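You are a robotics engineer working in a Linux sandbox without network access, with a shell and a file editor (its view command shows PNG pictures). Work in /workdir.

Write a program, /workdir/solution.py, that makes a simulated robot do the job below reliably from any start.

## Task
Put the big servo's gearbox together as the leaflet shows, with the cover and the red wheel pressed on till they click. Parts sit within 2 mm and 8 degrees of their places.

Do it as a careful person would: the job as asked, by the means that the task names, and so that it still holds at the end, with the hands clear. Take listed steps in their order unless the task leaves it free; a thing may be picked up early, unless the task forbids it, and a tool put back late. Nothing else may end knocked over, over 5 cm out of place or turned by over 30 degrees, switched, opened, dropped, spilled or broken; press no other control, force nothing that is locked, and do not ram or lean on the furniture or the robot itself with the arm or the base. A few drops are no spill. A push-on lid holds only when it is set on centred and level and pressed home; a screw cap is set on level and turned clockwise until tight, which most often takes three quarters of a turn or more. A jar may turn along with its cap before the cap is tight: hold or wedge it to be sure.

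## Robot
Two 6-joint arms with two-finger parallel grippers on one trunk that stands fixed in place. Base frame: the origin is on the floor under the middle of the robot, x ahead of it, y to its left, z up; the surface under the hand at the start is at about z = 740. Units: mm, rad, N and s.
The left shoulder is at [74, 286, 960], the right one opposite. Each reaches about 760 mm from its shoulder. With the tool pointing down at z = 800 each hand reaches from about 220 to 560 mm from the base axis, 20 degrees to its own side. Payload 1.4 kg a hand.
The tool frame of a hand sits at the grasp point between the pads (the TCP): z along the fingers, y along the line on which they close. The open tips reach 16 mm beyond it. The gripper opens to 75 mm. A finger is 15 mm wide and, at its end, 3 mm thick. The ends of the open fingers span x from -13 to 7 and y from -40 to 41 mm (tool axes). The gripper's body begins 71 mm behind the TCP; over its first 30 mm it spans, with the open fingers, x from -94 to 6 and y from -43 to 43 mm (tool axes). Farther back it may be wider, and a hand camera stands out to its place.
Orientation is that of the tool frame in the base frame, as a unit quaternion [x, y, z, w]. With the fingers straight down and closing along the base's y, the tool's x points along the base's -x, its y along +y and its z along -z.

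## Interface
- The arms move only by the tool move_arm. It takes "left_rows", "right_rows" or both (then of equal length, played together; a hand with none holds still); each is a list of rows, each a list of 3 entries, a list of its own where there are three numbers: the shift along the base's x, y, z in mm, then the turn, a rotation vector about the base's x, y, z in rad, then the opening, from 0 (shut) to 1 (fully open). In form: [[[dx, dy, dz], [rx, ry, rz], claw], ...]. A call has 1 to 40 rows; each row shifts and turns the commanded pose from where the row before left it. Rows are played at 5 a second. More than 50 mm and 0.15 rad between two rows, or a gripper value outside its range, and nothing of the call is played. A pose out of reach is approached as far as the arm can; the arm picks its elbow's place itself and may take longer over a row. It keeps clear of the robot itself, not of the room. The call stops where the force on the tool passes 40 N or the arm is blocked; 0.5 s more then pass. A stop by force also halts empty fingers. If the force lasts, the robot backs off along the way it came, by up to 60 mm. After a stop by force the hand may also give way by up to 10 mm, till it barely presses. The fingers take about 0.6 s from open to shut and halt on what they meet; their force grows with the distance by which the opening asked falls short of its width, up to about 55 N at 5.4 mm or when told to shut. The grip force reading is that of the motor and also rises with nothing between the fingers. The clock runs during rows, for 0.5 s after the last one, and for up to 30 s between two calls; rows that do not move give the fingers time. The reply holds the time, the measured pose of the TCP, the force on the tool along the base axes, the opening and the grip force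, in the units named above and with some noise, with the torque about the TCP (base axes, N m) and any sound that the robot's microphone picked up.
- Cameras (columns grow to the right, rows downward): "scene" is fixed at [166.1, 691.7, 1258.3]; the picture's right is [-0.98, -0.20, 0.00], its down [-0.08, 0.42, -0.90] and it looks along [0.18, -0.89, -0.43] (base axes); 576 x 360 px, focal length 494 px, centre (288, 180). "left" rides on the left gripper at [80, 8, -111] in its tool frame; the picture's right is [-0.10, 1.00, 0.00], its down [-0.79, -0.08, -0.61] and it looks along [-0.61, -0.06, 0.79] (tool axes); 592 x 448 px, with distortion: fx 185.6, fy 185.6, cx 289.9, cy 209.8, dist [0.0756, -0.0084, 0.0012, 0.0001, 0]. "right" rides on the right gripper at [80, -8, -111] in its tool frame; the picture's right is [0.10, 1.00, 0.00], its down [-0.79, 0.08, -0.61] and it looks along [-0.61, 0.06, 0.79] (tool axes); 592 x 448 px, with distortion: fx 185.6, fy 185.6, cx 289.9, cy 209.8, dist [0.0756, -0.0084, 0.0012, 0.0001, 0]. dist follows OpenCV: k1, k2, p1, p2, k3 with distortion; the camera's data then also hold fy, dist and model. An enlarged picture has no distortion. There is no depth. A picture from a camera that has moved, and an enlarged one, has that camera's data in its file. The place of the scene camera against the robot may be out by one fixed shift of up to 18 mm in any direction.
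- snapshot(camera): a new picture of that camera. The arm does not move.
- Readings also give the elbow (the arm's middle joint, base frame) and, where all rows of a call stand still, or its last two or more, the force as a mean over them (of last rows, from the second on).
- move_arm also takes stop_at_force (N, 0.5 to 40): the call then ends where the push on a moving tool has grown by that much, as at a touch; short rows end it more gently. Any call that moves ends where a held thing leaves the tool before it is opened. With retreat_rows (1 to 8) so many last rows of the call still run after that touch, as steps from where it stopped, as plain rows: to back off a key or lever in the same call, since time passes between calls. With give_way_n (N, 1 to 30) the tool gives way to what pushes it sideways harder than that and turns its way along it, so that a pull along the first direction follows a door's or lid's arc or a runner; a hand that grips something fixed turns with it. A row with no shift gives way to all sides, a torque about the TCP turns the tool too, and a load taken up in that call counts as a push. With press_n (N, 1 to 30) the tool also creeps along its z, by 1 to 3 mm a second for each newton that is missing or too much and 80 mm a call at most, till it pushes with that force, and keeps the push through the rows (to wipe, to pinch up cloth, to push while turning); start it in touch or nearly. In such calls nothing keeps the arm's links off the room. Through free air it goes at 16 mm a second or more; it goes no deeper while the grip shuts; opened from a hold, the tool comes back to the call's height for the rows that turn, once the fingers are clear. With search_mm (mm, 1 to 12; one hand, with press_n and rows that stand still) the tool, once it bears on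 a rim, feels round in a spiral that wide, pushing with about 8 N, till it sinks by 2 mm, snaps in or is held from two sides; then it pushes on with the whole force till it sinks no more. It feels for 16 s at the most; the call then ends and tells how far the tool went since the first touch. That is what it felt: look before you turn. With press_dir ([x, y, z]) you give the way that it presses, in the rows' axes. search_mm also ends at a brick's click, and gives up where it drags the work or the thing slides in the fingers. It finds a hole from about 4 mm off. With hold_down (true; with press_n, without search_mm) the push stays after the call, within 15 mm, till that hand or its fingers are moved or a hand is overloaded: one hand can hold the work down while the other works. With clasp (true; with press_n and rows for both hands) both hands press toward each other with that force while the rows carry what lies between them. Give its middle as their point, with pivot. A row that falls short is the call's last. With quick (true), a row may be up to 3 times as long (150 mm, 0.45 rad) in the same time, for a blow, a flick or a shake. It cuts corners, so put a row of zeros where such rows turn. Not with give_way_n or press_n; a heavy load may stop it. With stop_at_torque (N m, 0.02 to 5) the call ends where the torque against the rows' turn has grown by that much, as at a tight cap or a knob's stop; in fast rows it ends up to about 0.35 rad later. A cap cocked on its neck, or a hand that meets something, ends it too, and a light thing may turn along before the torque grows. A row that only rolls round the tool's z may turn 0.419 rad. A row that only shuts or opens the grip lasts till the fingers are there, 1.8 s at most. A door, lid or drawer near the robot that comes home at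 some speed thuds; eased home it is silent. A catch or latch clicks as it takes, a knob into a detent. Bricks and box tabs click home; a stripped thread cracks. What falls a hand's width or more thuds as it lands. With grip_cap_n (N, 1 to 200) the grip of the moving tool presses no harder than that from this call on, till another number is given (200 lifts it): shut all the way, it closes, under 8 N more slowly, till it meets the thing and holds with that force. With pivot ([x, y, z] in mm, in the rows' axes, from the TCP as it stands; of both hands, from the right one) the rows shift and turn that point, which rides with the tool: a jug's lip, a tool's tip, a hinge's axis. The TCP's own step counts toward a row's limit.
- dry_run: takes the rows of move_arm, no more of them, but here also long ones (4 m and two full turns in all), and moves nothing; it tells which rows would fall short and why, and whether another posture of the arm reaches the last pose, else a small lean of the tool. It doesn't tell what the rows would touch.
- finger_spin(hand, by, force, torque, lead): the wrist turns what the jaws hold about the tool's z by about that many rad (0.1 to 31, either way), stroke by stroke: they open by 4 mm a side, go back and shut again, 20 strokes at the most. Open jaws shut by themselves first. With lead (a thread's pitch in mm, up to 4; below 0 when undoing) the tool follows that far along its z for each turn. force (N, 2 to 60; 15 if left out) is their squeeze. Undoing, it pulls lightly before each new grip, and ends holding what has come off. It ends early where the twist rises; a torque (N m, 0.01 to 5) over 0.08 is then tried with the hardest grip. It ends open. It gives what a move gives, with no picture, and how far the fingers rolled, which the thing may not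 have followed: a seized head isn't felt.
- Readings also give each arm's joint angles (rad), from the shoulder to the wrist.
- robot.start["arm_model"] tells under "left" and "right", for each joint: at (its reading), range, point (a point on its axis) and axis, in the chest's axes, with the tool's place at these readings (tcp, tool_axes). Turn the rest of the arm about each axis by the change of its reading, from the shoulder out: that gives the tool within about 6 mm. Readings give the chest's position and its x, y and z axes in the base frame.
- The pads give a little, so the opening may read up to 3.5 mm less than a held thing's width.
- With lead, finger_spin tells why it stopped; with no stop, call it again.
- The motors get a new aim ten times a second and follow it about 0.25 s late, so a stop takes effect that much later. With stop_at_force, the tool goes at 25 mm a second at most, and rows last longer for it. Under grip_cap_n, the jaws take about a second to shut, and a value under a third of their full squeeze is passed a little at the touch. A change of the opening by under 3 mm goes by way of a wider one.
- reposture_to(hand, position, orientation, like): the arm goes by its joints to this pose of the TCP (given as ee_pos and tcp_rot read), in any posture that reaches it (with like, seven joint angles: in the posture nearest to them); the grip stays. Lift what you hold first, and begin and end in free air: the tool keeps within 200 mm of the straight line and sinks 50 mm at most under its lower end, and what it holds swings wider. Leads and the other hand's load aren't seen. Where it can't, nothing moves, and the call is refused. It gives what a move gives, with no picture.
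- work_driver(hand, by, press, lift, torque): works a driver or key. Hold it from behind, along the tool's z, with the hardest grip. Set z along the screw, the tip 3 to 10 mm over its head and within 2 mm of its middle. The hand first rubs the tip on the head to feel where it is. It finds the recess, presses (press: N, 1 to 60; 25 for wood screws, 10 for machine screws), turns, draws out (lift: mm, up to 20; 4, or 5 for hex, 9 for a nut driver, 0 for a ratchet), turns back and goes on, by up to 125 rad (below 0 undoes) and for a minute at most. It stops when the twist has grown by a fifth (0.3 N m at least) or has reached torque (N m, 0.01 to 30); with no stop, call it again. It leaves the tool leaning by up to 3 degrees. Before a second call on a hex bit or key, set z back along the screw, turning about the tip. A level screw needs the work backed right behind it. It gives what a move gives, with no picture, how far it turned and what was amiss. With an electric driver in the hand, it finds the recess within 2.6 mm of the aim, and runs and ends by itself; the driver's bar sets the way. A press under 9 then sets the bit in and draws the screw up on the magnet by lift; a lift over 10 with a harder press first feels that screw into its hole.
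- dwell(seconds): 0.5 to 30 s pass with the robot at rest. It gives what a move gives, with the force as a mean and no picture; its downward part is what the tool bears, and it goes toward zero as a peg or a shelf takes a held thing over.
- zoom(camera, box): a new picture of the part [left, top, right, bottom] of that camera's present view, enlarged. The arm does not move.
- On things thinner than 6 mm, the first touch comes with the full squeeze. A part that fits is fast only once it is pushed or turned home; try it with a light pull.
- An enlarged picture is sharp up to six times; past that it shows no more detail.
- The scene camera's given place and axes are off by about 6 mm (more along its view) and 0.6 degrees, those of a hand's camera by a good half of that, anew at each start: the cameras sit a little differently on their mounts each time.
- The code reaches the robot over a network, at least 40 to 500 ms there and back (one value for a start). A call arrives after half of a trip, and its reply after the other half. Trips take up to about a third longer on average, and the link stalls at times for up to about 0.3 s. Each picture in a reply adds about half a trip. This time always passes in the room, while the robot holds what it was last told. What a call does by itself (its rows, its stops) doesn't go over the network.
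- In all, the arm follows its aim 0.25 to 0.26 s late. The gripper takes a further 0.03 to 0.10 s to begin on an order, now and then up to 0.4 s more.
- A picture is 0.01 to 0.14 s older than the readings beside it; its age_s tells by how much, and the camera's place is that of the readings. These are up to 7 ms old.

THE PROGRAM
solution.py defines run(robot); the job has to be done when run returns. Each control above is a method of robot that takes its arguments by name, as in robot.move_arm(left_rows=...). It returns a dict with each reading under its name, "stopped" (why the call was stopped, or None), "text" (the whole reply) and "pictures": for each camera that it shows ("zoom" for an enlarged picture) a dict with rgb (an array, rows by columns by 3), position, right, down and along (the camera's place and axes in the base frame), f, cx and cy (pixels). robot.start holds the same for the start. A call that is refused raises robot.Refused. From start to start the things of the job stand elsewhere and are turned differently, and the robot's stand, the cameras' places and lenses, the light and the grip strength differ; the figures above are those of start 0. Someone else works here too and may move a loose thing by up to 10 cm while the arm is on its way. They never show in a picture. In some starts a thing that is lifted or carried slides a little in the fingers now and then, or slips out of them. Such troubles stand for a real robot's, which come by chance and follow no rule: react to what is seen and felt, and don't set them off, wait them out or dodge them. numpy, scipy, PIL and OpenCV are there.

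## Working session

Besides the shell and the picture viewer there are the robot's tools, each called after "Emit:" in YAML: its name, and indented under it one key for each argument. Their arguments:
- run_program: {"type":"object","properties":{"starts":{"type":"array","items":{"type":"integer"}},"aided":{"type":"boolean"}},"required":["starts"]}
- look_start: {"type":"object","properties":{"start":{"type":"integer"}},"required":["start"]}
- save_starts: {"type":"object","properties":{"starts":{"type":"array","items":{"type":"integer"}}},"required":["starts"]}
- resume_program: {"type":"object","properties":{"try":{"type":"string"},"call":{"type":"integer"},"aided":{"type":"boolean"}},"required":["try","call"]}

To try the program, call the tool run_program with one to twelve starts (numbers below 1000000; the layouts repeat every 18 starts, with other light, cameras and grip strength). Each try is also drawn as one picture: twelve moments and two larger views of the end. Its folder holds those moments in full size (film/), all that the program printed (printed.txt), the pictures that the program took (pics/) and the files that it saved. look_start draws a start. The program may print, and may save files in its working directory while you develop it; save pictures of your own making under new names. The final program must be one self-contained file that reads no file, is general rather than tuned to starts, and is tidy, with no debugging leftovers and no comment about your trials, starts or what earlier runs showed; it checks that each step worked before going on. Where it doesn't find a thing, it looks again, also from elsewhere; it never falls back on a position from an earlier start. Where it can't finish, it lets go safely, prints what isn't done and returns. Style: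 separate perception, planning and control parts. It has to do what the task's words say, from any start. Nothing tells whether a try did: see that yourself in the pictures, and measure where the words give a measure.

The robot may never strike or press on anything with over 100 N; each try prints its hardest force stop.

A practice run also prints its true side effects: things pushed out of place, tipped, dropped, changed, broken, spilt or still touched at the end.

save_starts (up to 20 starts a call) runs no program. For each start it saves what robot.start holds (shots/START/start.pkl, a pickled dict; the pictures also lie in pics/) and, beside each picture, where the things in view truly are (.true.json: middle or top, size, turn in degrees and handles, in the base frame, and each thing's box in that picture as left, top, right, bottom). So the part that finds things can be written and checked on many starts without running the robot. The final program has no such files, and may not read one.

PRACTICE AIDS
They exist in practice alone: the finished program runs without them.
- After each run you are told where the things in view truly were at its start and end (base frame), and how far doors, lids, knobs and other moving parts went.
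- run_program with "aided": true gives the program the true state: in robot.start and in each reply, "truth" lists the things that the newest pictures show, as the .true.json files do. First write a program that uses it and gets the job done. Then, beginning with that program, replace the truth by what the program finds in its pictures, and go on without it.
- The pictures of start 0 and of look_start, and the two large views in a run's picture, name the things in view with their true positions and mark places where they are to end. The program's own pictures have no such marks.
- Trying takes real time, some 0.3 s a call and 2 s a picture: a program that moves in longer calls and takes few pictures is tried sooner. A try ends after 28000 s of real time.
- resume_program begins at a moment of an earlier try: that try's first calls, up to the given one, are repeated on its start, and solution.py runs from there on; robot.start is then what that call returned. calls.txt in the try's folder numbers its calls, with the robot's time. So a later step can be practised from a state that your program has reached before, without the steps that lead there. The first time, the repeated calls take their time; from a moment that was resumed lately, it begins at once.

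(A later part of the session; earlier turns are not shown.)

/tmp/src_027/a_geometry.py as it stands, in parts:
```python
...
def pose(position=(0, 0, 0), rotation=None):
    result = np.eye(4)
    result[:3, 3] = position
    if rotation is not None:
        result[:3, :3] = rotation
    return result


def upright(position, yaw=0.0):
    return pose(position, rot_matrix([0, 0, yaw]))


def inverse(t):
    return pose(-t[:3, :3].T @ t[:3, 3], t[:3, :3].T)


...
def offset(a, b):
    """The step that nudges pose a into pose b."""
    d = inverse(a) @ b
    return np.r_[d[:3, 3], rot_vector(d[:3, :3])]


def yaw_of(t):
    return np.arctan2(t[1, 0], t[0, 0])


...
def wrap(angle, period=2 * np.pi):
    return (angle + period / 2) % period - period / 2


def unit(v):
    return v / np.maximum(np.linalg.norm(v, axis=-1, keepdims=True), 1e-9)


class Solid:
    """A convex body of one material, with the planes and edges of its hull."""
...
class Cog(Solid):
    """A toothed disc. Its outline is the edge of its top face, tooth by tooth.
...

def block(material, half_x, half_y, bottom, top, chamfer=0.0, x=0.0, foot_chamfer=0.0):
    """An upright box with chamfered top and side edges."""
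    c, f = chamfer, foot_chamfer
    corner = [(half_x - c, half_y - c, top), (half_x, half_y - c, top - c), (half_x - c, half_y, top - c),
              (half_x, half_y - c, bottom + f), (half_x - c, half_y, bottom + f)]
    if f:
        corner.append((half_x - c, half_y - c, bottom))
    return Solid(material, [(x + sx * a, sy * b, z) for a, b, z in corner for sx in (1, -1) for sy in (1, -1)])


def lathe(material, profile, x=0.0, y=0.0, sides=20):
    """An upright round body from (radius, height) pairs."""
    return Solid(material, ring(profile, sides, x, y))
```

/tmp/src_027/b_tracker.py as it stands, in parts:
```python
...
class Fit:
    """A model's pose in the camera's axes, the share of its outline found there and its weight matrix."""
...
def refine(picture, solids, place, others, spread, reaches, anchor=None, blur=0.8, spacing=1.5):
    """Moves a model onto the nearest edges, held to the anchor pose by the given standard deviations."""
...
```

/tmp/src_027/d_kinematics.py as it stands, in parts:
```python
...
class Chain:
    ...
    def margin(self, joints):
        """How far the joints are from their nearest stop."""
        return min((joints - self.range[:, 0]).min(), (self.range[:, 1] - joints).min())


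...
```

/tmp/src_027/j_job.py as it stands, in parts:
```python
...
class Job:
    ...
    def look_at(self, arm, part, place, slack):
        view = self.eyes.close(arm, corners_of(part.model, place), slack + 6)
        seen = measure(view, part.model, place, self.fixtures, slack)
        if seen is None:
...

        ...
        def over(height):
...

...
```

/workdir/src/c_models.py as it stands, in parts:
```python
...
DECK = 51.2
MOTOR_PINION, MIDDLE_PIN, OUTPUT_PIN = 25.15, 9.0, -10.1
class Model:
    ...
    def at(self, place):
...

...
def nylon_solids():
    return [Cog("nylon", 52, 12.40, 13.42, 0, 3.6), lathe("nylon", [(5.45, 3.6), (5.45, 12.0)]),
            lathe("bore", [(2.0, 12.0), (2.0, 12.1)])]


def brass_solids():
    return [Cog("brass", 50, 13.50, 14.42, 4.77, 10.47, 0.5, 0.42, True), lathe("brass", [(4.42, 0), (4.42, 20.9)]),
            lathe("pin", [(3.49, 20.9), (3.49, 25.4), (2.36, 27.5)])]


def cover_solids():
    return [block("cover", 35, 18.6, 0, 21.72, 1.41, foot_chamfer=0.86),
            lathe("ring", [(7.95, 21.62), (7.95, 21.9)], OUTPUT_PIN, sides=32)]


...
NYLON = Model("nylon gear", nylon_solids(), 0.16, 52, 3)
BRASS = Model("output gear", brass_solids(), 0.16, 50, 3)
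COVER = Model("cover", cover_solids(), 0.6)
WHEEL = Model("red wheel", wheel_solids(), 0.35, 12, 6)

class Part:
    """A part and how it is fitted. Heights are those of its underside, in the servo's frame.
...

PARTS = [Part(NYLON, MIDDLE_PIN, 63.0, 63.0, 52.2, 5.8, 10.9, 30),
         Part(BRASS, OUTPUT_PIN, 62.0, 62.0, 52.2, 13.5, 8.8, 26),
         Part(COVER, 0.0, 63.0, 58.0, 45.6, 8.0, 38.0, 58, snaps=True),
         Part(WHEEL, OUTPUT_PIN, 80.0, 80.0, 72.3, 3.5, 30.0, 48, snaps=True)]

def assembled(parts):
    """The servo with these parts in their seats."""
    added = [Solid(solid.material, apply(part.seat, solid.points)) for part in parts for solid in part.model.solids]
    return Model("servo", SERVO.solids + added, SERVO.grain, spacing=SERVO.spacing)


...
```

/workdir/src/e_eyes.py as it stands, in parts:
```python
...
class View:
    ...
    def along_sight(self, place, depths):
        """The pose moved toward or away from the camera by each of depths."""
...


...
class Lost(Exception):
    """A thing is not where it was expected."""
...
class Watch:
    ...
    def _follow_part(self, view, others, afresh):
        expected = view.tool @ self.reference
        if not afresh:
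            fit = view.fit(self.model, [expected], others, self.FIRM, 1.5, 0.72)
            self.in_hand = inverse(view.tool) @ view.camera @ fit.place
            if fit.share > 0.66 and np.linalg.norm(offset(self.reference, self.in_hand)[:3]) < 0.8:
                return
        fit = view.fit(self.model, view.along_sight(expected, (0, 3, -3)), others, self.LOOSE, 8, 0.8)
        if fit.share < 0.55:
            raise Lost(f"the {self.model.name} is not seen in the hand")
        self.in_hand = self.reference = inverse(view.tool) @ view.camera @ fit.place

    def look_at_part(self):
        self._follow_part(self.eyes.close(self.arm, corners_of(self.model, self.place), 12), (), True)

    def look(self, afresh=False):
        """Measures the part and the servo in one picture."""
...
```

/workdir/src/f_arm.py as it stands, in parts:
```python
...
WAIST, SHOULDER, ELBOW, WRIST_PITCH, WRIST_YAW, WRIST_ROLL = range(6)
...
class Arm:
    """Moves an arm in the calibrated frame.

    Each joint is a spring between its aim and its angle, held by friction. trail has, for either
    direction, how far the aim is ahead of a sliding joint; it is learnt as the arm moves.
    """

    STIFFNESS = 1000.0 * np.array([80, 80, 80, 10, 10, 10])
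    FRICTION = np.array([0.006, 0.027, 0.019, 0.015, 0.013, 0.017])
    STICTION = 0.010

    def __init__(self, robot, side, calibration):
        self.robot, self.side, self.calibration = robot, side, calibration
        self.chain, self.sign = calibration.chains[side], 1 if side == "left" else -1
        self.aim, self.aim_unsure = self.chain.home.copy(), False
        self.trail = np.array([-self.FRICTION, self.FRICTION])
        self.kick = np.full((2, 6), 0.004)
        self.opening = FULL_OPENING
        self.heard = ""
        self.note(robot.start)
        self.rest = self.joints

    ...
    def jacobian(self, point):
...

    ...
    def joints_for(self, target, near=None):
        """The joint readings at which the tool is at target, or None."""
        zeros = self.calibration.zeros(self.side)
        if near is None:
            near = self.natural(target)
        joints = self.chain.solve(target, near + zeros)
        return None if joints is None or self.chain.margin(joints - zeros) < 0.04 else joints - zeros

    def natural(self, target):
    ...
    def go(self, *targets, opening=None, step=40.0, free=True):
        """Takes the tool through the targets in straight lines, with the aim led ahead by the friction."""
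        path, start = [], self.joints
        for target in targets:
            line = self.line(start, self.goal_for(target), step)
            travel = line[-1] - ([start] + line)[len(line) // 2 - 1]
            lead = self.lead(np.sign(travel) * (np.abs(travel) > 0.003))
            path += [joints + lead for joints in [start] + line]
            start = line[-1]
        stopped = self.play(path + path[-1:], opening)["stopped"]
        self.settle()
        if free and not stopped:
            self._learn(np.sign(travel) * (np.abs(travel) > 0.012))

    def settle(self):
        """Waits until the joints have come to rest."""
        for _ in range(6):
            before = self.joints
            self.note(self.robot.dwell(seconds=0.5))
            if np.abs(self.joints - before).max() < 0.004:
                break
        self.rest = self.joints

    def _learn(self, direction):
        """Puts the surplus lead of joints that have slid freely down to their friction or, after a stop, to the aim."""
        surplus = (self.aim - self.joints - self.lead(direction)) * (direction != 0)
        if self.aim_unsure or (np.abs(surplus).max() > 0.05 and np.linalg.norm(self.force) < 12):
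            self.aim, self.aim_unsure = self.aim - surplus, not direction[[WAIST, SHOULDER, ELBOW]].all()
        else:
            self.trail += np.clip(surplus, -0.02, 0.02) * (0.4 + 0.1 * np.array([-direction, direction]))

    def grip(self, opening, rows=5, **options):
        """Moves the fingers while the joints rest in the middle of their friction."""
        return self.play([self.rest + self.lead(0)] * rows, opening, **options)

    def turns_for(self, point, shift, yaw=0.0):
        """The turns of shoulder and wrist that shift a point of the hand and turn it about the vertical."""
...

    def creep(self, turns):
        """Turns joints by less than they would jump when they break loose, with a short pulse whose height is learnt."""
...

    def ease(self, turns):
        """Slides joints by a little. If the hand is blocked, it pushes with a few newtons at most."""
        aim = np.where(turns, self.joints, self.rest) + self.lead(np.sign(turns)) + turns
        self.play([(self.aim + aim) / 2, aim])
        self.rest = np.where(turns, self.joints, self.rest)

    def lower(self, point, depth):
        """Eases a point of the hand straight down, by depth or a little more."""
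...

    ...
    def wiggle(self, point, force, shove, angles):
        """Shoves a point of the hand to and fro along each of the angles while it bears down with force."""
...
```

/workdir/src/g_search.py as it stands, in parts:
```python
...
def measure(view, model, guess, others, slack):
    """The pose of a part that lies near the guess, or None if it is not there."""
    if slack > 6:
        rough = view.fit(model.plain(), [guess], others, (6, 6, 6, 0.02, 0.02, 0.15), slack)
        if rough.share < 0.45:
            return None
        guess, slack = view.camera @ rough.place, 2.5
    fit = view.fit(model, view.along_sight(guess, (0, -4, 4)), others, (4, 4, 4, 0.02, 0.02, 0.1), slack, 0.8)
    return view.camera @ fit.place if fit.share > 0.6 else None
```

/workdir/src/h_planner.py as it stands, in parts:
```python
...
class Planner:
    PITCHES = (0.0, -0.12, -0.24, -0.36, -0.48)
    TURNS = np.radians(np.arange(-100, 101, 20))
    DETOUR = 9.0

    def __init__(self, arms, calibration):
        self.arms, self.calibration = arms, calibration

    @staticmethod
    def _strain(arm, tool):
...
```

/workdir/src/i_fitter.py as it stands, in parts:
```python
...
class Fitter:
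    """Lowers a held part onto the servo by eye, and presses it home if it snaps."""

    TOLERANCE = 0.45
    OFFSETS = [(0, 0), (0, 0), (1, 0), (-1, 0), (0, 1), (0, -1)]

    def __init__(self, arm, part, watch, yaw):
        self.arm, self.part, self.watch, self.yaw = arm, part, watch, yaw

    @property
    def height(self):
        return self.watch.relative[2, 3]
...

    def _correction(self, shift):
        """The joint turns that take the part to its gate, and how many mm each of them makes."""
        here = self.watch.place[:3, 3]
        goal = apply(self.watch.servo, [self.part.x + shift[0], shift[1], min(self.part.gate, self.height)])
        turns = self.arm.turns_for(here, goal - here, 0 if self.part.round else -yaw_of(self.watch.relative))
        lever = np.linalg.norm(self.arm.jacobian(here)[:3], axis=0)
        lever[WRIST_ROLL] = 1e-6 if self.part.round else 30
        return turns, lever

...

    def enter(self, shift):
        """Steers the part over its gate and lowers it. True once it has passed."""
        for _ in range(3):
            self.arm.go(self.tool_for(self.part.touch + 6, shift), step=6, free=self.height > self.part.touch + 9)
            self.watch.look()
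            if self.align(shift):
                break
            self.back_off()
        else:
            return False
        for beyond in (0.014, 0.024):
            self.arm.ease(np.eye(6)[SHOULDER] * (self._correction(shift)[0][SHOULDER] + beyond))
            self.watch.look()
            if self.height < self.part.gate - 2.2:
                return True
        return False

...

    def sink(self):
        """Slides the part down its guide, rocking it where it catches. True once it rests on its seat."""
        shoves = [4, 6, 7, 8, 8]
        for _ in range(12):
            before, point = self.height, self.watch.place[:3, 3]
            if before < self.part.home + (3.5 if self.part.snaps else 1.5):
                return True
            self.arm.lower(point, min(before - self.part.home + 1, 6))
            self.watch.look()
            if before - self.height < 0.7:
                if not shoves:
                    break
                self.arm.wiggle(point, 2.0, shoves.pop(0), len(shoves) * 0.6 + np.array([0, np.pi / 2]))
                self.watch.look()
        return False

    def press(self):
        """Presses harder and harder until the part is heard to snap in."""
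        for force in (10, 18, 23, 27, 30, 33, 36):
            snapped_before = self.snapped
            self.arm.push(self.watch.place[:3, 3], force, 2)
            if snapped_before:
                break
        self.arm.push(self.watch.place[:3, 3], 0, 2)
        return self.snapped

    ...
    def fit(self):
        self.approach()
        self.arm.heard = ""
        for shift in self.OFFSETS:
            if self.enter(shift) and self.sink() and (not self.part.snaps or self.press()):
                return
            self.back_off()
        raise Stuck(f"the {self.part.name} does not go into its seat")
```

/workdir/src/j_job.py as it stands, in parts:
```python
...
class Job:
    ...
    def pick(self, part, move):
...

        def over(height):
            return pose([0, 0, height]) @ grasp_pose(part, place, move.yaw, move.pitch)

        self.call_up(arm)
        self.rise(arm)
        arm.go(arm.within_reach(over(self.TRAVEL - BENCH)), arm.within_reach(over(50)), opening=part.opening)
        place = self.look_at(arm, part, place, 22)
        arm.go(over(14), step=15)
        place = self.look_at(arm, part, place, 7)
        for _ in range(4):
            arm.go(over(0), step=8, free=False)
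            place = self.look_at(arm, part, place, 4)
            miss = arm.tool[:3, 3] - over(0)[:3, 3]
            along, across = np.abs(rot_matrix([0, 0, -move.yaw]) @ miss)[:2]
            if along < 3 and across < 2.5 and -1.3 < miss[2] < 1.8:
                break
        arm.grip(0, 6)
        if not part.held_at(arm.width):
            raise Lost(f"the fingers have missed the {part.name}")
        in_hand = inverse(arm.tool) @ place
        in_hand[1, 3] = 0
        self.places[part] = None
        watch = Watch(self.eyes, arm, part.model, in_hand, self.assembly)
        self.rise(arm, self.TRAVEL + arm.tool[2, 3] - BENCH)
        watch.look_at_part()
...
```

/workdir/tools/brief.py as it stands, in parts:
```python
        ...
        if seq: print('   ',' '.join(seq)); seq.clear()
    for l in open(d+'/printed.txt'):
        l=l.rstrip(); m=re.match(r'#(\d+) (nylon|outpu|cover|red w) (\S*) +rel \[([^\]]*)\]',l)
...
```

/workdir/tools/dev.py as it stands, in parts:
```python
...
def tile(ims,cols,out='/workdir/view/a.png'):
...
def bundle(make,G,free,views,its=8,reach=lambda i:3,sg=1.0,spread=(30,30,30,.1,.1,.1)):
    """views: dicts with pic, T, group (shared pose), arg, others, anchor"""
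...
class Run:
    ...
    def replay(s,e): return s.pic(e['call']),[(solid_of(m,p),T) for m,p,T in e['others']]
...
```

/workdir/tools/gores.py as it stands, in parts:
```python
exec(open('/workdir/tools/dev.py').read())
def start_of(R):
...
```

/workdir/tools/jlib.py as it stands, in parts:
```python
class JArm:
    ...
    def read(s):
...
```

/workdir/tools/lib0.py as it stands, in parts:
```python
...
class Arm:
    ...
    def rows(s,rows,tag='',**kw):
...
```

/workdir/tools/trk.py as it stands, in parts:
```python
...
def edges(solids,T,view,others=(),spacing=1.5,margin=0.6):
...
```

View /workdir/view/a.png

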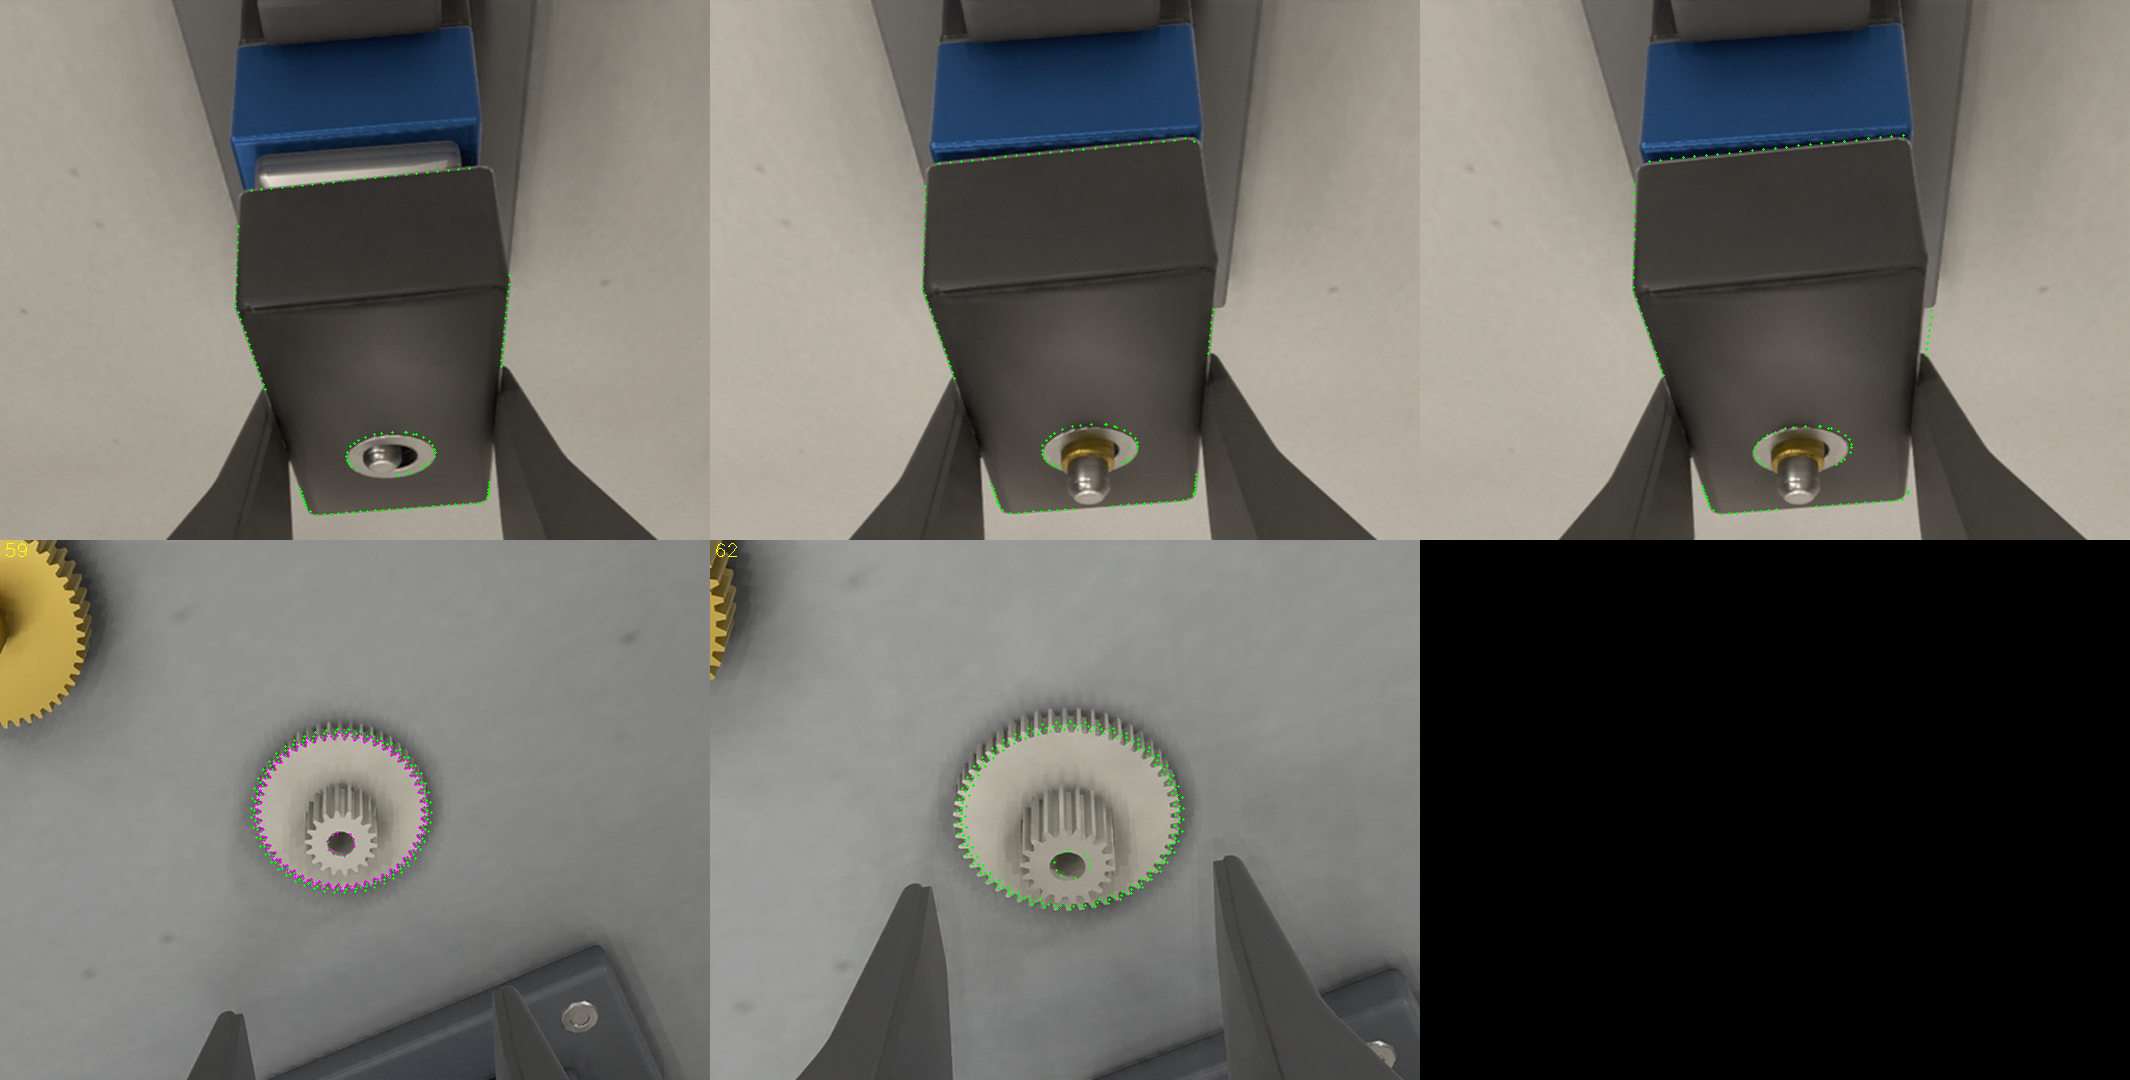

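```bash
cd /workdir && cat > tools/ba_seat.py <<'E'
exec(open('/workdir/tools/dev.py').read())
import re
def rounded(material,hx,hy,bottom,top,r,rf):
    d=unit(np.array([(1,0,0),(0,1,0),(0,0,1),(1,1,0),(1,0,1),(0,1,1)],float))
    pts=[np.array([hx-r,hy-r,top-r])+r*k for k in d]+[np.array([hx-r,hy-r,bottom+rf])+np.array([r,r,-rf])*k for k in d]
    return Solid(material,[p*[sx,sy,1] for p in pts for sx in(1,-1) for sy in(1,-1)])
def cover(G):
    return [rounded("cover",G['hx'],G['hy'],0,G['h'],G['r'],G['rf']),lathe("ring",[(G['rr'],G['h']-0.1),(G['rr'],G['h']+G['rz'])],G['rx'],sides=32)]
base=assembled(PARTS[:2]).solids
def make(G,a):
    if a=='seat': return base+[Solid(s.material,s.points+[0,0,G['home']]) for s in cover(G)]
    if a=='wheel': return make(G,'seat')
    return cover(G)
views=[]
for d in sys.argv[1:]:
    R=Run(d); txt=open(R.d+'/printed.txt').read()
    c=int(re.findall(r'#(\d+) SEATED cover',txt)[-1]); e=[e for e in R.M if e['call']==c][0]; pic,O=R.replay(e)
    views.append(dict(pic=pic,T=e['place'],group=len(views),arg='seat',others=[o for o in O if o[0].material=='finger'],spread=(5,5,5,.02,.02,.02)))
    for e in [e for e in R.M if e['call']>c and e['model']=='servo' and e['share']>0.6][:2]:
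        pic,O=R.replay(e); views.append(dict(pic=pic,T=e['place'],group=len(views),arg='seat',others=O,spread=(5,5,5,.02,.02,.02)))
    C=[e for e in R.M if e['model']=='cover' and e['call']<c and e['share']>0.7 and e['place'][2,3]<200]
    for e in C[:8:1][1::2]+C[8:9]:
        pic,O=R.replay(e); views.append(dict(pic=pic,T=e['place'],group=len(views),arg='free',others=O,spread=(5,5,5,.01,.01,.05)))
G=dict(hx=35.2,hy=18.8,h=21.9,r=1.8,rf=1.2,rr=8.0,rz=0.18,rx=-10.1,home=45.3)
print(len(views),[v['arg'][0] for v in views])
G=bundle(make,G,list(G),views,its=7,reach=lambda i:4 if i<3 else 2.5)
E
time python3 tools/ba_seat.py 027_start36 027_start37 029_start42 029_start46 029_start53
```

```text
40 ['s', 's', 's', 'f', 'f', 'f', 'f', 'f', 's', 's', 's', 'f', 'f', 'f', 'f', 'f', 's', 's', 's', 'f', 'f', 'f', 'f', 'f', 's', 's', 's', 'f', 'f', 'f', 'f', 'f', 's', 's', 's', 'f', 'f', 'f', 'f', 'f']
{'hx': 34.93, 'hy': 18.83, 'h': 21.23, 'r': 1.54, 'rf': -0.96, 'rr': 7.9, 'rz': 0.54, 'rx': -10.13, 'home': 45.76}
[[0.11 0.15 0.16 0.13 0.2  0.19 0.19 0.26 0.16 0.19 0.21 0.19 0.28 0.15 0.22 0.23 0.14 0.22 0.22 0.11 0.16 0.21 0.22 0.23 0.19 0.22 0.22 0.14 0.17 0.27 0.12 0.14 0.12 0.18 0.21 0.11 0.12 0.21 0.33 0.33]
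 [0.97 0.98 0.97 1.   0.98 0.98 0.98 0.96 0.94 0.98 0.98 0.99 0.98 1.   1.   0.98 0.95 0.98 0.97 1.   0.99 0.93 0.83 0.85 0.92 0.9  0.91 1.   0.98 0.96 1.   0.99 0.96 0.98 0.96 1.   0.96 0.94 0.94 0.85]]
real	0m56.082s
user	1m32.714s
sys	0m4.547s
```

```bash
cd /workdir && sed -i "s/^G=dict.*/G=dict(hx=35.0,hy=18.85,h=22.1,r=1.54,rf=0.5,rr=7.9,rz=0.5,rx=-10.1,home=44.9)/; s/bundle(make,G,list(G)/bundle(make,G,[k for k in G if k not in('rf','rx')]/; s/its=7/its=9/" tools/ba_seat.py && python3 tools/ba_seat.py 027_start36 027_start37 029_start42 029_start46 029_start53; sed -i "s/rf=0.5/rf=1.3/" tools/ba_seat.py;  python3 tools/ba_seat.py 027_start36 027_start37 029_start42 029_start46 029_start53
```

```text
40 ['s', 's', 's', 'f', 'f', 'f', 'f', 'f', 's', 's', 's', 'f', 'f', 'f', 'f', 'f', 's', 's', 's', 'f', 'f', 'f', 'f', 'f', 's', 's', 's', 'f', 'f', 'f', 'f', 'f', 's', 's', 's', 'f', 'f', 'f', 'f', 'f']
{'hx': 34.93, 'hy': 18.83, 'h': 22.71, 'r': 1.55, 'rf': 0.5, 'rr': 7.9, 'rz': 0.55, 'rx': -10.1, 'home': 44.29}
[[0.11 0.16 0.17 0.14 0.19 0.18 0.18 0.25 0.16 0.19 0.21 0.19 0.23 0.16 0.21 0.25 0.14 0.21 0.22 0.11 0.15 0.19 0.18 0.25 0.19 0.21 0.21 0.14 0.17 0.2  0.13 0.13 0.12 0.17 0.2  0.11 0.12 0.19 0.3  0.35]
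 [0.98 0.98 0.97 1.   0.98 0.98 0.97 0.95 0.94 0.98 0.98 0.99 0.99 1.   1.   0.99 0.94 0.98 0.97 1.   0.99 0.93 0.81 0.83 0.91 0.9  0.91 1.   0.99 0.95 1.   0.98 0.96 0.97 0.96 1.   0.95 0.94 0.94 0.77]]
40 ['s', 's', 's', 'f', 'f', 'f', 'f', 'f', 's', 's', 's', 'f', 'f', 'f', 'f', 'f', 's', 's', 's', 'f', 'f', 'f', 'f', 'f', 's', 's', 's', 'f', 'f', 'f', 'f', 'f', 's', 's', 's', 'f', 'f', 'f', 'f', 'f']
{'hx': 34.95, 'hy': 18.84, 'h': 23.44, 'r': 1.63, 'rf': 1.3, 'rr': 7.91, 'rz': 0.5, 'rx': -10.1, 'home': 43.58}
[[0.11 0.16 0.16 0.16 0.22 0.22 0.22 0.24 0.15 0.19 0.22 0.21 0.22 0.16 0.23 0.28 0.14 0.2  0.23 0.12 0.19 0.2  0.18 0.25 0.18 0.21 0.23 0.13 0.17 0.39 0.14 0.14 0.13 0.19 0.21 0.11 0.15 0.27 0.21 0.45]
 [0.97 0.98 0.97 1.   0.98 0.97 0.96 0.94 0.94 0.98 0.98 0.99 0.99 1.   1.   0.99 0.94 0.98 0.97 1.   0.99 0.94 0.83 0.86 0.91 0.9  0.9  1.   0.97 0.87 1.   0.98 0.96 0.98 0.96 1.   0.97 0.96 0.83 0.8 ]]
```

```bash
cd /workdir && python3 - <<'E'
def sub(f,a,b):
    s=open(f).read(); assert s.count(a)==1,(f,a,s.count(a)); open(f,'w').write(s.replace(a,b))
f='src/a_geometry.py'
sub(f,'''def block(material, half_x, half_y, bottom, top, chamfer=0.0, x=0.0, foot_chamfer=0.0):
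    """An upright box with chamfered top and side edges."""
    c, f = chamfer, foot_chamfer
    corner = [(half_x - c, half_y - c, top), (half_x, half_y - c, top - c), (half_x - c, half_y, top - c),
              (half_x, half_y - c, bottom + f), (half_x - c, half_y, bottom + f)]
    if f:
        corner.append((half_x - c, half_y - c, bottom))
    return''','''def block(material, half_x, half_y, bottom, top, chamfer, x=0.0, rounded=False):
    """An upright box with chamfered or rounded top and side edges."""
    ways = unit(np.array([(1, 0, 0), (0, 1, 0), (0, 0, 1)] + rounded * [(1, 1, 0), (1, 0, 1), (0, 1, 1)], float))
    upper = np.array([half_x, half_y, top]) + chamfer * (ways - 1)
    corner = list(upper) + [(a, b, bottom) for a, b, _ in upper[ways[:, 2] == 0]]
    return''')
f='src/c_models.py'
sub(f,'''block("cover", 35, 18.6, 0, 21.72, 1.41, foot_chamfer=0.86),
            lathe("ring", [(7.95, 21.62), (7.95, 21.9)], OUTPUT_PIN, sides=32)]''','''block("cover", 34.93, 18.83, 0, 22.2, 1.55, rounded=True),
            lathe("ring", [(7.9, 22.1), (7.9, 22.75)], OUTPUT_PIN, sides=32)]''')
sub(f,"Part(COVER, 0.0, 63.0, 58.0, 45.6, 8.0,","Part(COVER, 0.0, 63.0, 57.0, 44.9, 8.5,")
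E
cat > tools/ba_seat2.py <<'E'
exec(open('/workdir/tools/dev.py').read())
import re
# refit seated parts on their own and report them in the servo frame, with the direction of sight
for pi,name in enumerate(('nylon gear','output gear','cover','red wheel')):
    part=PARTS[pi]; A=assembled(PARTS[:pi]); rows=[]
    for d in sorted(sum([glob.glob(f'/workdir/runs/{x}*') for x in sys.argv[1:]],[])):
        R=Run(d.split('/')[-1]); txt=open(R.d+'/printed.txt').read(); cs=re.findall(rf'#(\d+) SEATED {name} True',txt)
        if not cs: continue
        c=int(cs[-1]); es=[e for e in R.M if e['call']==c]; pic,O=R.replay(es[0]); F=[o for o in O if o[0].material=='finger']
        S=refine(pic,A.solids,es[0]['place'],F+part.model.at(es[-1]['place']),(3,3,3,.005,.005,.02),[4,3,2,2],spacing=1.5)
        P=refine(pic,part.model.solids,es[-1]['place'],F+A.at(S.place),(4,4,4,.02,.02,.1),[4,3,2,2],spacing=1.0)
        rel=inverse(S.place)@P.place; eye=inverse(S.place)[:3,3]-rel[:3,3]; m=rel[:3,3]-part.seat[:3,3]
        print(name,d[-11:],m,'tilt',np.degrees(rel[2,:2]).round(1),'eye',eye.round(),f'{S.share:.2f} {P.share:.2f}'); rows.append((m,eye))
    M=np.vstack([np.c_[e,[1,0,0],[0,0,1]] for m,e in rows]); b=np.concatenate([m for m,e in rows]); p=np.linalg.lstsq(M,b,rcond=None)[0]
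    print('  -> scale by',round(1+p[0],4),'x',p[1].round(2),'home',p[2].round(2),'rms',(b-M@p).reshape(-1,3).std(0))
E
python3 tools/ba_seat2.py 027 029
```

```text
nylon gear 027_start36 [-0.15  0.13 -0.2 ] tilt [0. 0.] eye [-55.  54. 169.] 0.96 1.00
nylon gear 027_start37 [0.03 0.34 0.05] tilt [0. 0.] eye [ 22.  76. 170.] 0.95 1.00
nylon gear 029_start42 [ 0.32  0.53 -0.72] tilt [ 0.  -0.1] eye [ 60. 104. 136.] 0.90 0.98
nylon gear 029_start46 [ 0.27  0.78 -0.16] tilt [0.1 0.1] eye [ 45.  85. 160.] 0.90 0.99
nylon gear 029_start53 [-0.32  0.19 -0.31] tilt [-0. -0.] eye [-61.  81. 165.] 0.97 1.00
  -> scale by 1.0052 x 0.02 home -1.1 rms [0.07 0.2  0.2 ]
output gear 027_start36 [-0.24  0.34 -0.91] tilt [-0.1  0.1] eye [-51.  55. 182.] 0.98 0.98
output gear 027_start37 [-0.04  0.17 -0.79] tilt [0.2 0.2] eye [ 52.  77. 173.] 0.84 0.97
output gear 029_start42 [ 0.18  0.63 -0.65] tilt [-0.1  0.1] eye [ 55.  93. 157.] 0.82 0.96
output gear 029_start46 [ 0.18  0.43 -0.93] tilt [-0.1  0.1] eye [ 51.  91. 160.] 0.77 0.95
output gear 029_start53 [-0.24  0.2  -1.08] tilt [ 0.2 -0.1] eye [-58.  87. 159.] 0.95 0.98
  -> scale by 1.004 x -0.07 home -1.54 rms [0.09 0.16 0.15]
cover 027_start36 [ 0.33 -0.07  0.5 ] tilt [0.9 0.1] eye [ 93.  -8. 160.] 0.98 0.99
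cover 027_start37 [-0.01 -0.03  0.12] tilt [ 0.5 -0.1] eye [ 80. -12. 173.] 0.90 1.00
cover 029_start42 [0.4  0.06 0.68] tilt [ 1.2 -0.2] eye [ 94.  -3. 167.] 0.96 0.97
cover 029_start46 [0.1  0.   0.36] tilt [ 0.7 -0.2] eye [ 91. -10. 170.] 0.91 1.00
cover 029_start53 [0.3  0.05 0.25] tilt [ 0.2 -0.1] eye [127.  -6. 134.] 0.95 1.00
  -> scale by 1.0033 x -0.1 home -0.15 rms [0.13 0.04 0.2 ]
red wheel 027_start36 [ 0.47 -0.31 -0.85] tilt [0.6 0.1] eye [-62.  46. 168.] 1.00 0.97
red wheel 027_start37 [ 0.02 -0.19 -0.5 ] tilt [0.  0.4] eye [-67.  89. 152.] 1.00 0.95
red wheel 029_start42 [-0.05 -0.09 -0.38] tilt [0.  0.4] eye [-100.   81.  118.] 0.99 0.97
red wheel 029_start46 [-0.07  0.23 -0.29] tilt [-0.1  0.3] eye [ 38.  97. 151.] 0.89 0.96
red wheel 029_start53 [ 0.   -0.09 -0.72] tilt [0.  0.1] eye [-40. 100. 151.] 0.99 0.97
  -> scale by 0.999 x 0.03 home -0.4 rms [0.2  0.19 0.2 ]
```

```bash
cd /workdir && python3 - <<'E'
def sub(f,a,b):
    s=open(f).read(); assert s.count(a)==1,(f,a,s.count(a)); open(f,'w').write(s.replace(a,b))
def between(f,a,b,new):
    s=open(f).read(); i=s.index(a); j=s.index(b,i); open(f,'w').write(s[:i]+new+s[j:])
f='src/c_models.py'
sub(f,'''Cog("nylon", 52, 12.40, 13.42, 0, 3.6), lathe("nylon", [(5.45, 3.6), (5.45, 12.0)]),
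            lathe("bore", [(2.0, 12.0), (2.0, 12.1)])]''','''Cog("nylon", 52, 12.46, 13.49, 0, 3.62), lathe("nylon", [(5.48, 3.62), (5.48, 12.06)]),
            lathe("bore", [(2.01, 12.06), (2.01, 12.16)])]''')
sub(f,'''Cog("brass", 50, 13.50, 14.42, 4.77, 10.47, 0.5, 0.42, True), lathe("brass", [(4.42, 0), (4.42, 20.9)]),
            lathe("pin", [(3.49, 20.9), (3.49, 25.4), (2.36, 27.5)])]''','''Cog("brass", 50, 13.55, 14.48, 4.29, 10.01, 0.5, 0.42, True), lathe("brass", [(4.44, 0), (4.44, 20.5)]),
            lathe("pin", [(3.5, 20.5), (3.5, 25.0), (2.37, 27.1)])]''')
between(f,'PARTS = [','\n\n\ndef assembled','''PARTS = [Part(NYLON, MIDDLE_PIN, 62.0, 62.0, DECK, 6.2, 10.9, 30),
         Part(BRASS, OUTPUT_PIN, 61.2, 61.2, DECK, 13.2, 8.8, 26),
         Part(COVER, 0.0, 62.0, 57.0, 44.9, 8.5, 38.0, 58, snaps=True),
         Part(WHEEL, OUTPUT_PIN, 79.5, 79.5, 71.8, 3.5, 30.0, 48, snaps=True)]''')
f='src/f_arm.py'
sub(f,'''    FRICTION = np.array([0.006, 0.027, 0.019, 0.015, 0.013, 0.017])
''','''    FRICTION = np.array([0.005, 0.029, 0.018, 0.013, 0.012, 0.017])
    SAG = np.array([0, 0.003, 0.005, 0, 0, 0])
''')
sub(f,"self.trail = np.array([-self.FRICTION, self.FRICTION])","self.trail = np.array([-self.FRICTION, self.FRICTION]) - self.SAG")
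sub(f,'''        return None if joints is None or self.chain.margin(joints - zeros) < 0.04 else joints - zeros
''','''        if joints is None or self.chain.margin(joints - zeros) < 0.04 or (joints - zeros)[ELBOW] < self.STRAIGHTEST:
            return None
        return joints - zeros
''')
sub(f,'''    STICTION = 0.010
''','''    STICTION = 0.010
    STRAIGHTEST = 0.48
''')
between(f,'        if free and not stopped:','    def settle','''        if free and not stopped and (self.aim_unsure or np.abs(travel[:WRIST_PITCH]).max() < 0.15):
            self._learn(np.sign(travel) * (np.abs(travel) > 0.01))

''')
between(f,'        if self.aim_unsure or (np.abs(surplus)','    def grip','''        if self.aim_unsure:
            self.aim, self.aim_unsure = self.aim - surplus, not direction[[WAIST, SHOULDER, ELBOW]].all()
        else:
            self.trail += np.clip(surplus, -0.015, 0.015) * (0.18 + 0.07 * np.array([-direction, direction]))

''')
sub(f,'''    def ease(self, turns):''','''    def miss(self, held, goal):
        """The turns that take a frame in the hand to the position and yaw of goal, and the mm that each of them makes."""
        place = self.tool @ held
        turns = self.turns_for(place[:3, 3], (goal - place)[:3, 3], wrap(yaw_of(goal) - yaw_of(place)))
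        lever = np.linalg.norm(self.jacobian(place[:3, 3])[:3], axis=0)
        lever[WRIST_ROLL] = 30
        return turns, np.abs(turns * lever)

    def steer(self, held, goal, tolerance):
        """Nudges each joint until its share of the miss is within its tolerance."""
        for _ in range(10):
            turns, miss = self.miss(held, goal)
            if (miss < tolerance).all():
                break
            self.creep(turns * (miss > 0.8 * tolerance))

    def ease(self, turns):''')
f='src/e_eyes.py'
between(f,'        if not afresh:\n','    def look_at_part','''        firm = Fit(expected) if afresh else view.fit(self.model, [expected], others, self.FIRM, 1.5, 0.72)
        in_hand = inverse(view.tool) @ view.camera @ firm.place
        unmoved = firm.share > 0.55 and np.linalg.norm(offset(self.reference, in_hand)[:3]) < 0.8
        if not unmoved or firm.share < 0.68:
            loose = view.fit(self.model, view.along_sight(expected, (0, 3, -3)), others, self.LOOSE, 8, 0.8)
            if loose.share > (firm.share + 0.2 if unmoved else 0.55):
                in_hand = self.reference = inverse(view.tool) @ view.camera @ loose.place
            elif not unmoved:
                raise Lost(f"the {self.model.name} is not seen in the hand")
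        self.in_hand = in_hand

''')
f='src/g_search.py'
sub(f,"if rough.share < 0.45:","if rough.share < 0.25:")
f='src/h_planner.py'
sub(f,"PITCHES = (0.0, -0.12, -0.24, -0.36, -0.48)","PITCHES = (0.0, -0.12, -0.24, -0.36, -0.48, -0.6)")
f='src/i_fitter.py'
between(f,'    TOLERANCE','    def __init__','''    SHIFTS = [(0, 0), (0, 0), (0.9, 0), (-0.9, 0), (0, 0.9), (0, -0.9)]

''')
sub(f,'''        self.arm, self.part, self.watch, self.yaw = arm, part, watch, yaw
''','''        self.arm, self.part, self.watch, self.yaw = arm, part, watch, yaw
        self.tolerance = np.array([np.inf, np.inf, np.inf, 0.45, 0.45, np.inf if part.round else 0.6])
''')
between(f,'    def _correction','    def enter','''    def gate(self, shift):
        """The pose in which the part passes its gate."""
        yaw = yaw_of(self.watch.relative) if self.part.round else 0
        return self.watch.servo @ upright([self.part.x + shift[0], shift[1], self.part.gate], yaw)

    def align(self, shift):
        """Nudges the wrist until the shoulder's arc would take the part through its gate. True if it would."""
        for allowed in (1.2, 1.4, 1.6, 2, 2.5):
            miss = self.arm.miss(self.watch.in_hand, self.gate(shift))[1] / self.tolerance
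            if not self.part.touch + 0.5 < self.height < self.part.touch + 14 or miss.max() > 16:
                break
            if miss.max() < allowed:
                return True
            self.arm.steer(self.watch.in_hand, self.gate(shift), self.tolerance)
            self.watch.look()
        return False

''')
sub(f,'''            self.arm.ease(np.eye(6)[SHOULDER] * (self._correction(shift)[0][SHOULDER] + beyond))
''','''            turns = self.arm.miss(self.watch.in_hand, self.gate(shift))[0]
            self.arm.ease(np.eye(6)[SHOULDER] * (max(turns[SHOULDER], 0) + beyond))
''')
sub(f,"self.part.touch + 6, shift), step=6, free=self.height > self.part.touch + 9)","self.part.touch + 7, shift), step=6, free=False)")
between(f,'    def sink','    def press','''    def sink(self):
        """Slides the part down its guide, rocking it where it catches. True once it rests on its seat."""
        shoves, lowest = [4, 5, 6, 7, 8], self.part.home + (3.0 if self.part.snaps else 1.5)
        for _ in range(12):
            before, point = self.height, self.watch.place[:3, 3]
            if before < lowest:
                return True
            self.arm.lower(point, min(before - self.part.home + 1, 6))
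            self.watch.look()
            if before - self.height < 0.7 and self.height > lowest:
                if not shoves:
                    break
                inward = yaw_of(pose(rotation=np.tile((self.gate((0, 0)) - self.watch.place)[:3, 3:], 3)))
                self.arm.wiggle(point, 2.0, shoves.pop(0), inward + np.array([0, np.pi / 2]))
                self.watch.look()
        return False

''')
sub(f,'''                inward = yaw_of(pose(rotation=np.tile((self.gate((0, 0)) - self.watch.place)[:3, 3:], 3)))
                self.arm.wiggle(point, 2.0, shoves.pop(0), inward + np.array([0, np.pi / 2]))
''','''                x, y = (self.gate((0, 0)) - self.watch.place)[:2, 3]
                self.arm.wiggle(point, 2.0, shoves.pop(0), np.arctan2(y, x) + np.array([0, np.pi / 2]))
''')
sub(f,"self.OFFSETS","self.SHIFTS")
f='src/j_job.py'
between(f,'        arm.go(over(14), step=15)','        arm.grip(0, 6)','''        arm.go(over(14), step=15)
        place = self.look_at(arm, part, place, 7)
        arm.go(over(1), step=8, free=False)
        tolerance = np.array([np.inf, 0.8, np.inf, 1.5, 1.2, np.inf if part.round else 1.5])
        for _ in range(3):
            place = self.look_at(arm, part, place, 4)
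            if (arm.miss(inverse(over(0)) @ place, place)[1] < 1.5 * tolerance).all():
                break
            arm.steer(inverse(over(0)) @ place, place, tolerance)
''')
E
python3 tools/t_plan.py 2>&1 | tail -30 | cut -c1-220; cat tools/t_plan.py
```

```text
Traceback (most recent call last):
  File "/workdir/tools/t_plan.py", line 5, in <module>
    for d in sorted(glob.glob('runs/02[56]*'),key=lambda x:x[-2:])[int(sys.argv[1])::2]:
                                                                       ~~~~~~~~^^^
IndexError: list index out of range
exec(open('/workdir/tools/surv.py').read())
import time
class Rb: pass
N=['nylon gear','output gear','gear cover','servo wheel']
for d in sorted(glob.glob('runs/02[56]*'),key=lambda x:x[-2:])[int(sys.argv[1])::2]:
    V,T,st=survey(d); rb=Rb(); rb.start=st; C=V[0].calibration; arms=[Arm(rb,s,C) for s in SIDES]; P=Planner(arms,C)
    for v in V:
        g=search([v],SERVO)
        if g is not None:
            f=servo_sighting(v,g)
            if f is not None: C.add(v.side,v.joints,f,True)
    pl={p:upright(T[n]['centre'][:2]+[740],np.radians(T[n]['yaw']+180)) for p,n in zip(PARTS,N)}
    out=f"{d[-2:]} S {C.servo[:2,3].round()} {np.degrees(yaw_of(C.servo)):.0f}"
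    for i,p in enumerate(PARTS):
        t=time.time(); fx=[(assembled(PARTS[:i]),C.servo)]
        m=P.plan(p,pl[p],fx+[(q.model,pl[q]) for q in PARTS[i+1:]],lambda:bare_spots(V,fx,p.model.radius+22))
        out+=f" | {m.arm.side[0]} {m.cost:.1f} p{m.pitch} {np.degrees(m.yaw):.0f}>{np.degrees(m.final_yaw):.0f}"+('' if m.spot is None else f" RELAY{m.spot[:2,3]}")+f" {time.time()-t:.0f}s"
    print(out)
```

```bash
cd /workdir && ls && wc -l src/*.py && cat tools/build.sh && ls runs | tail -20
```

```text
exp
pics
runs
shots
solution.py
src
start0
tools
view
  148 src/a_geometry.py
  207 src/b_tracker.py
  111 src/c_models.py
  133 src/d_kinematics.py
  143 src/e_eyes.py
  244 src/f_arm.py
  124 src/g_search.py
  102 src/h_planner.py
  118 src/i_fitter.py
  229 src/j_job.py
 1559 total
#!/bin/bash
# build.sh exp1.py [exp2.py ...] [state.pkl] -> development build;  build.sh final -> final build
cd /workdir
if [ "$1" = final ]; then cat src/[a-y]_*.py > solution.py; else
cat src/[a-y]_*.py tools/debug.py > solution.py
for f in "$@"; do case $f in *.py) cat $f >> solution.py;; *.pkl) python3 -c "import zlib,base64;print('_STATE=',base64.b64encode(zlib.compress(open('$f','rb').read())))" >> solution.py;; esac; done
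fi
python3 -c "import ast;ast.parse(open('solution.py').read())" && wc -l solution.py
025_start21
025_start22
025_start23
026_start24
026_start25
026_start26
026_start27
026_start28
026_start29
026_start30
026_start31
026_start32
026_start33
026_start34
026_start35
027_start36
027_start37
029_start42
029_start46
029_start53
```

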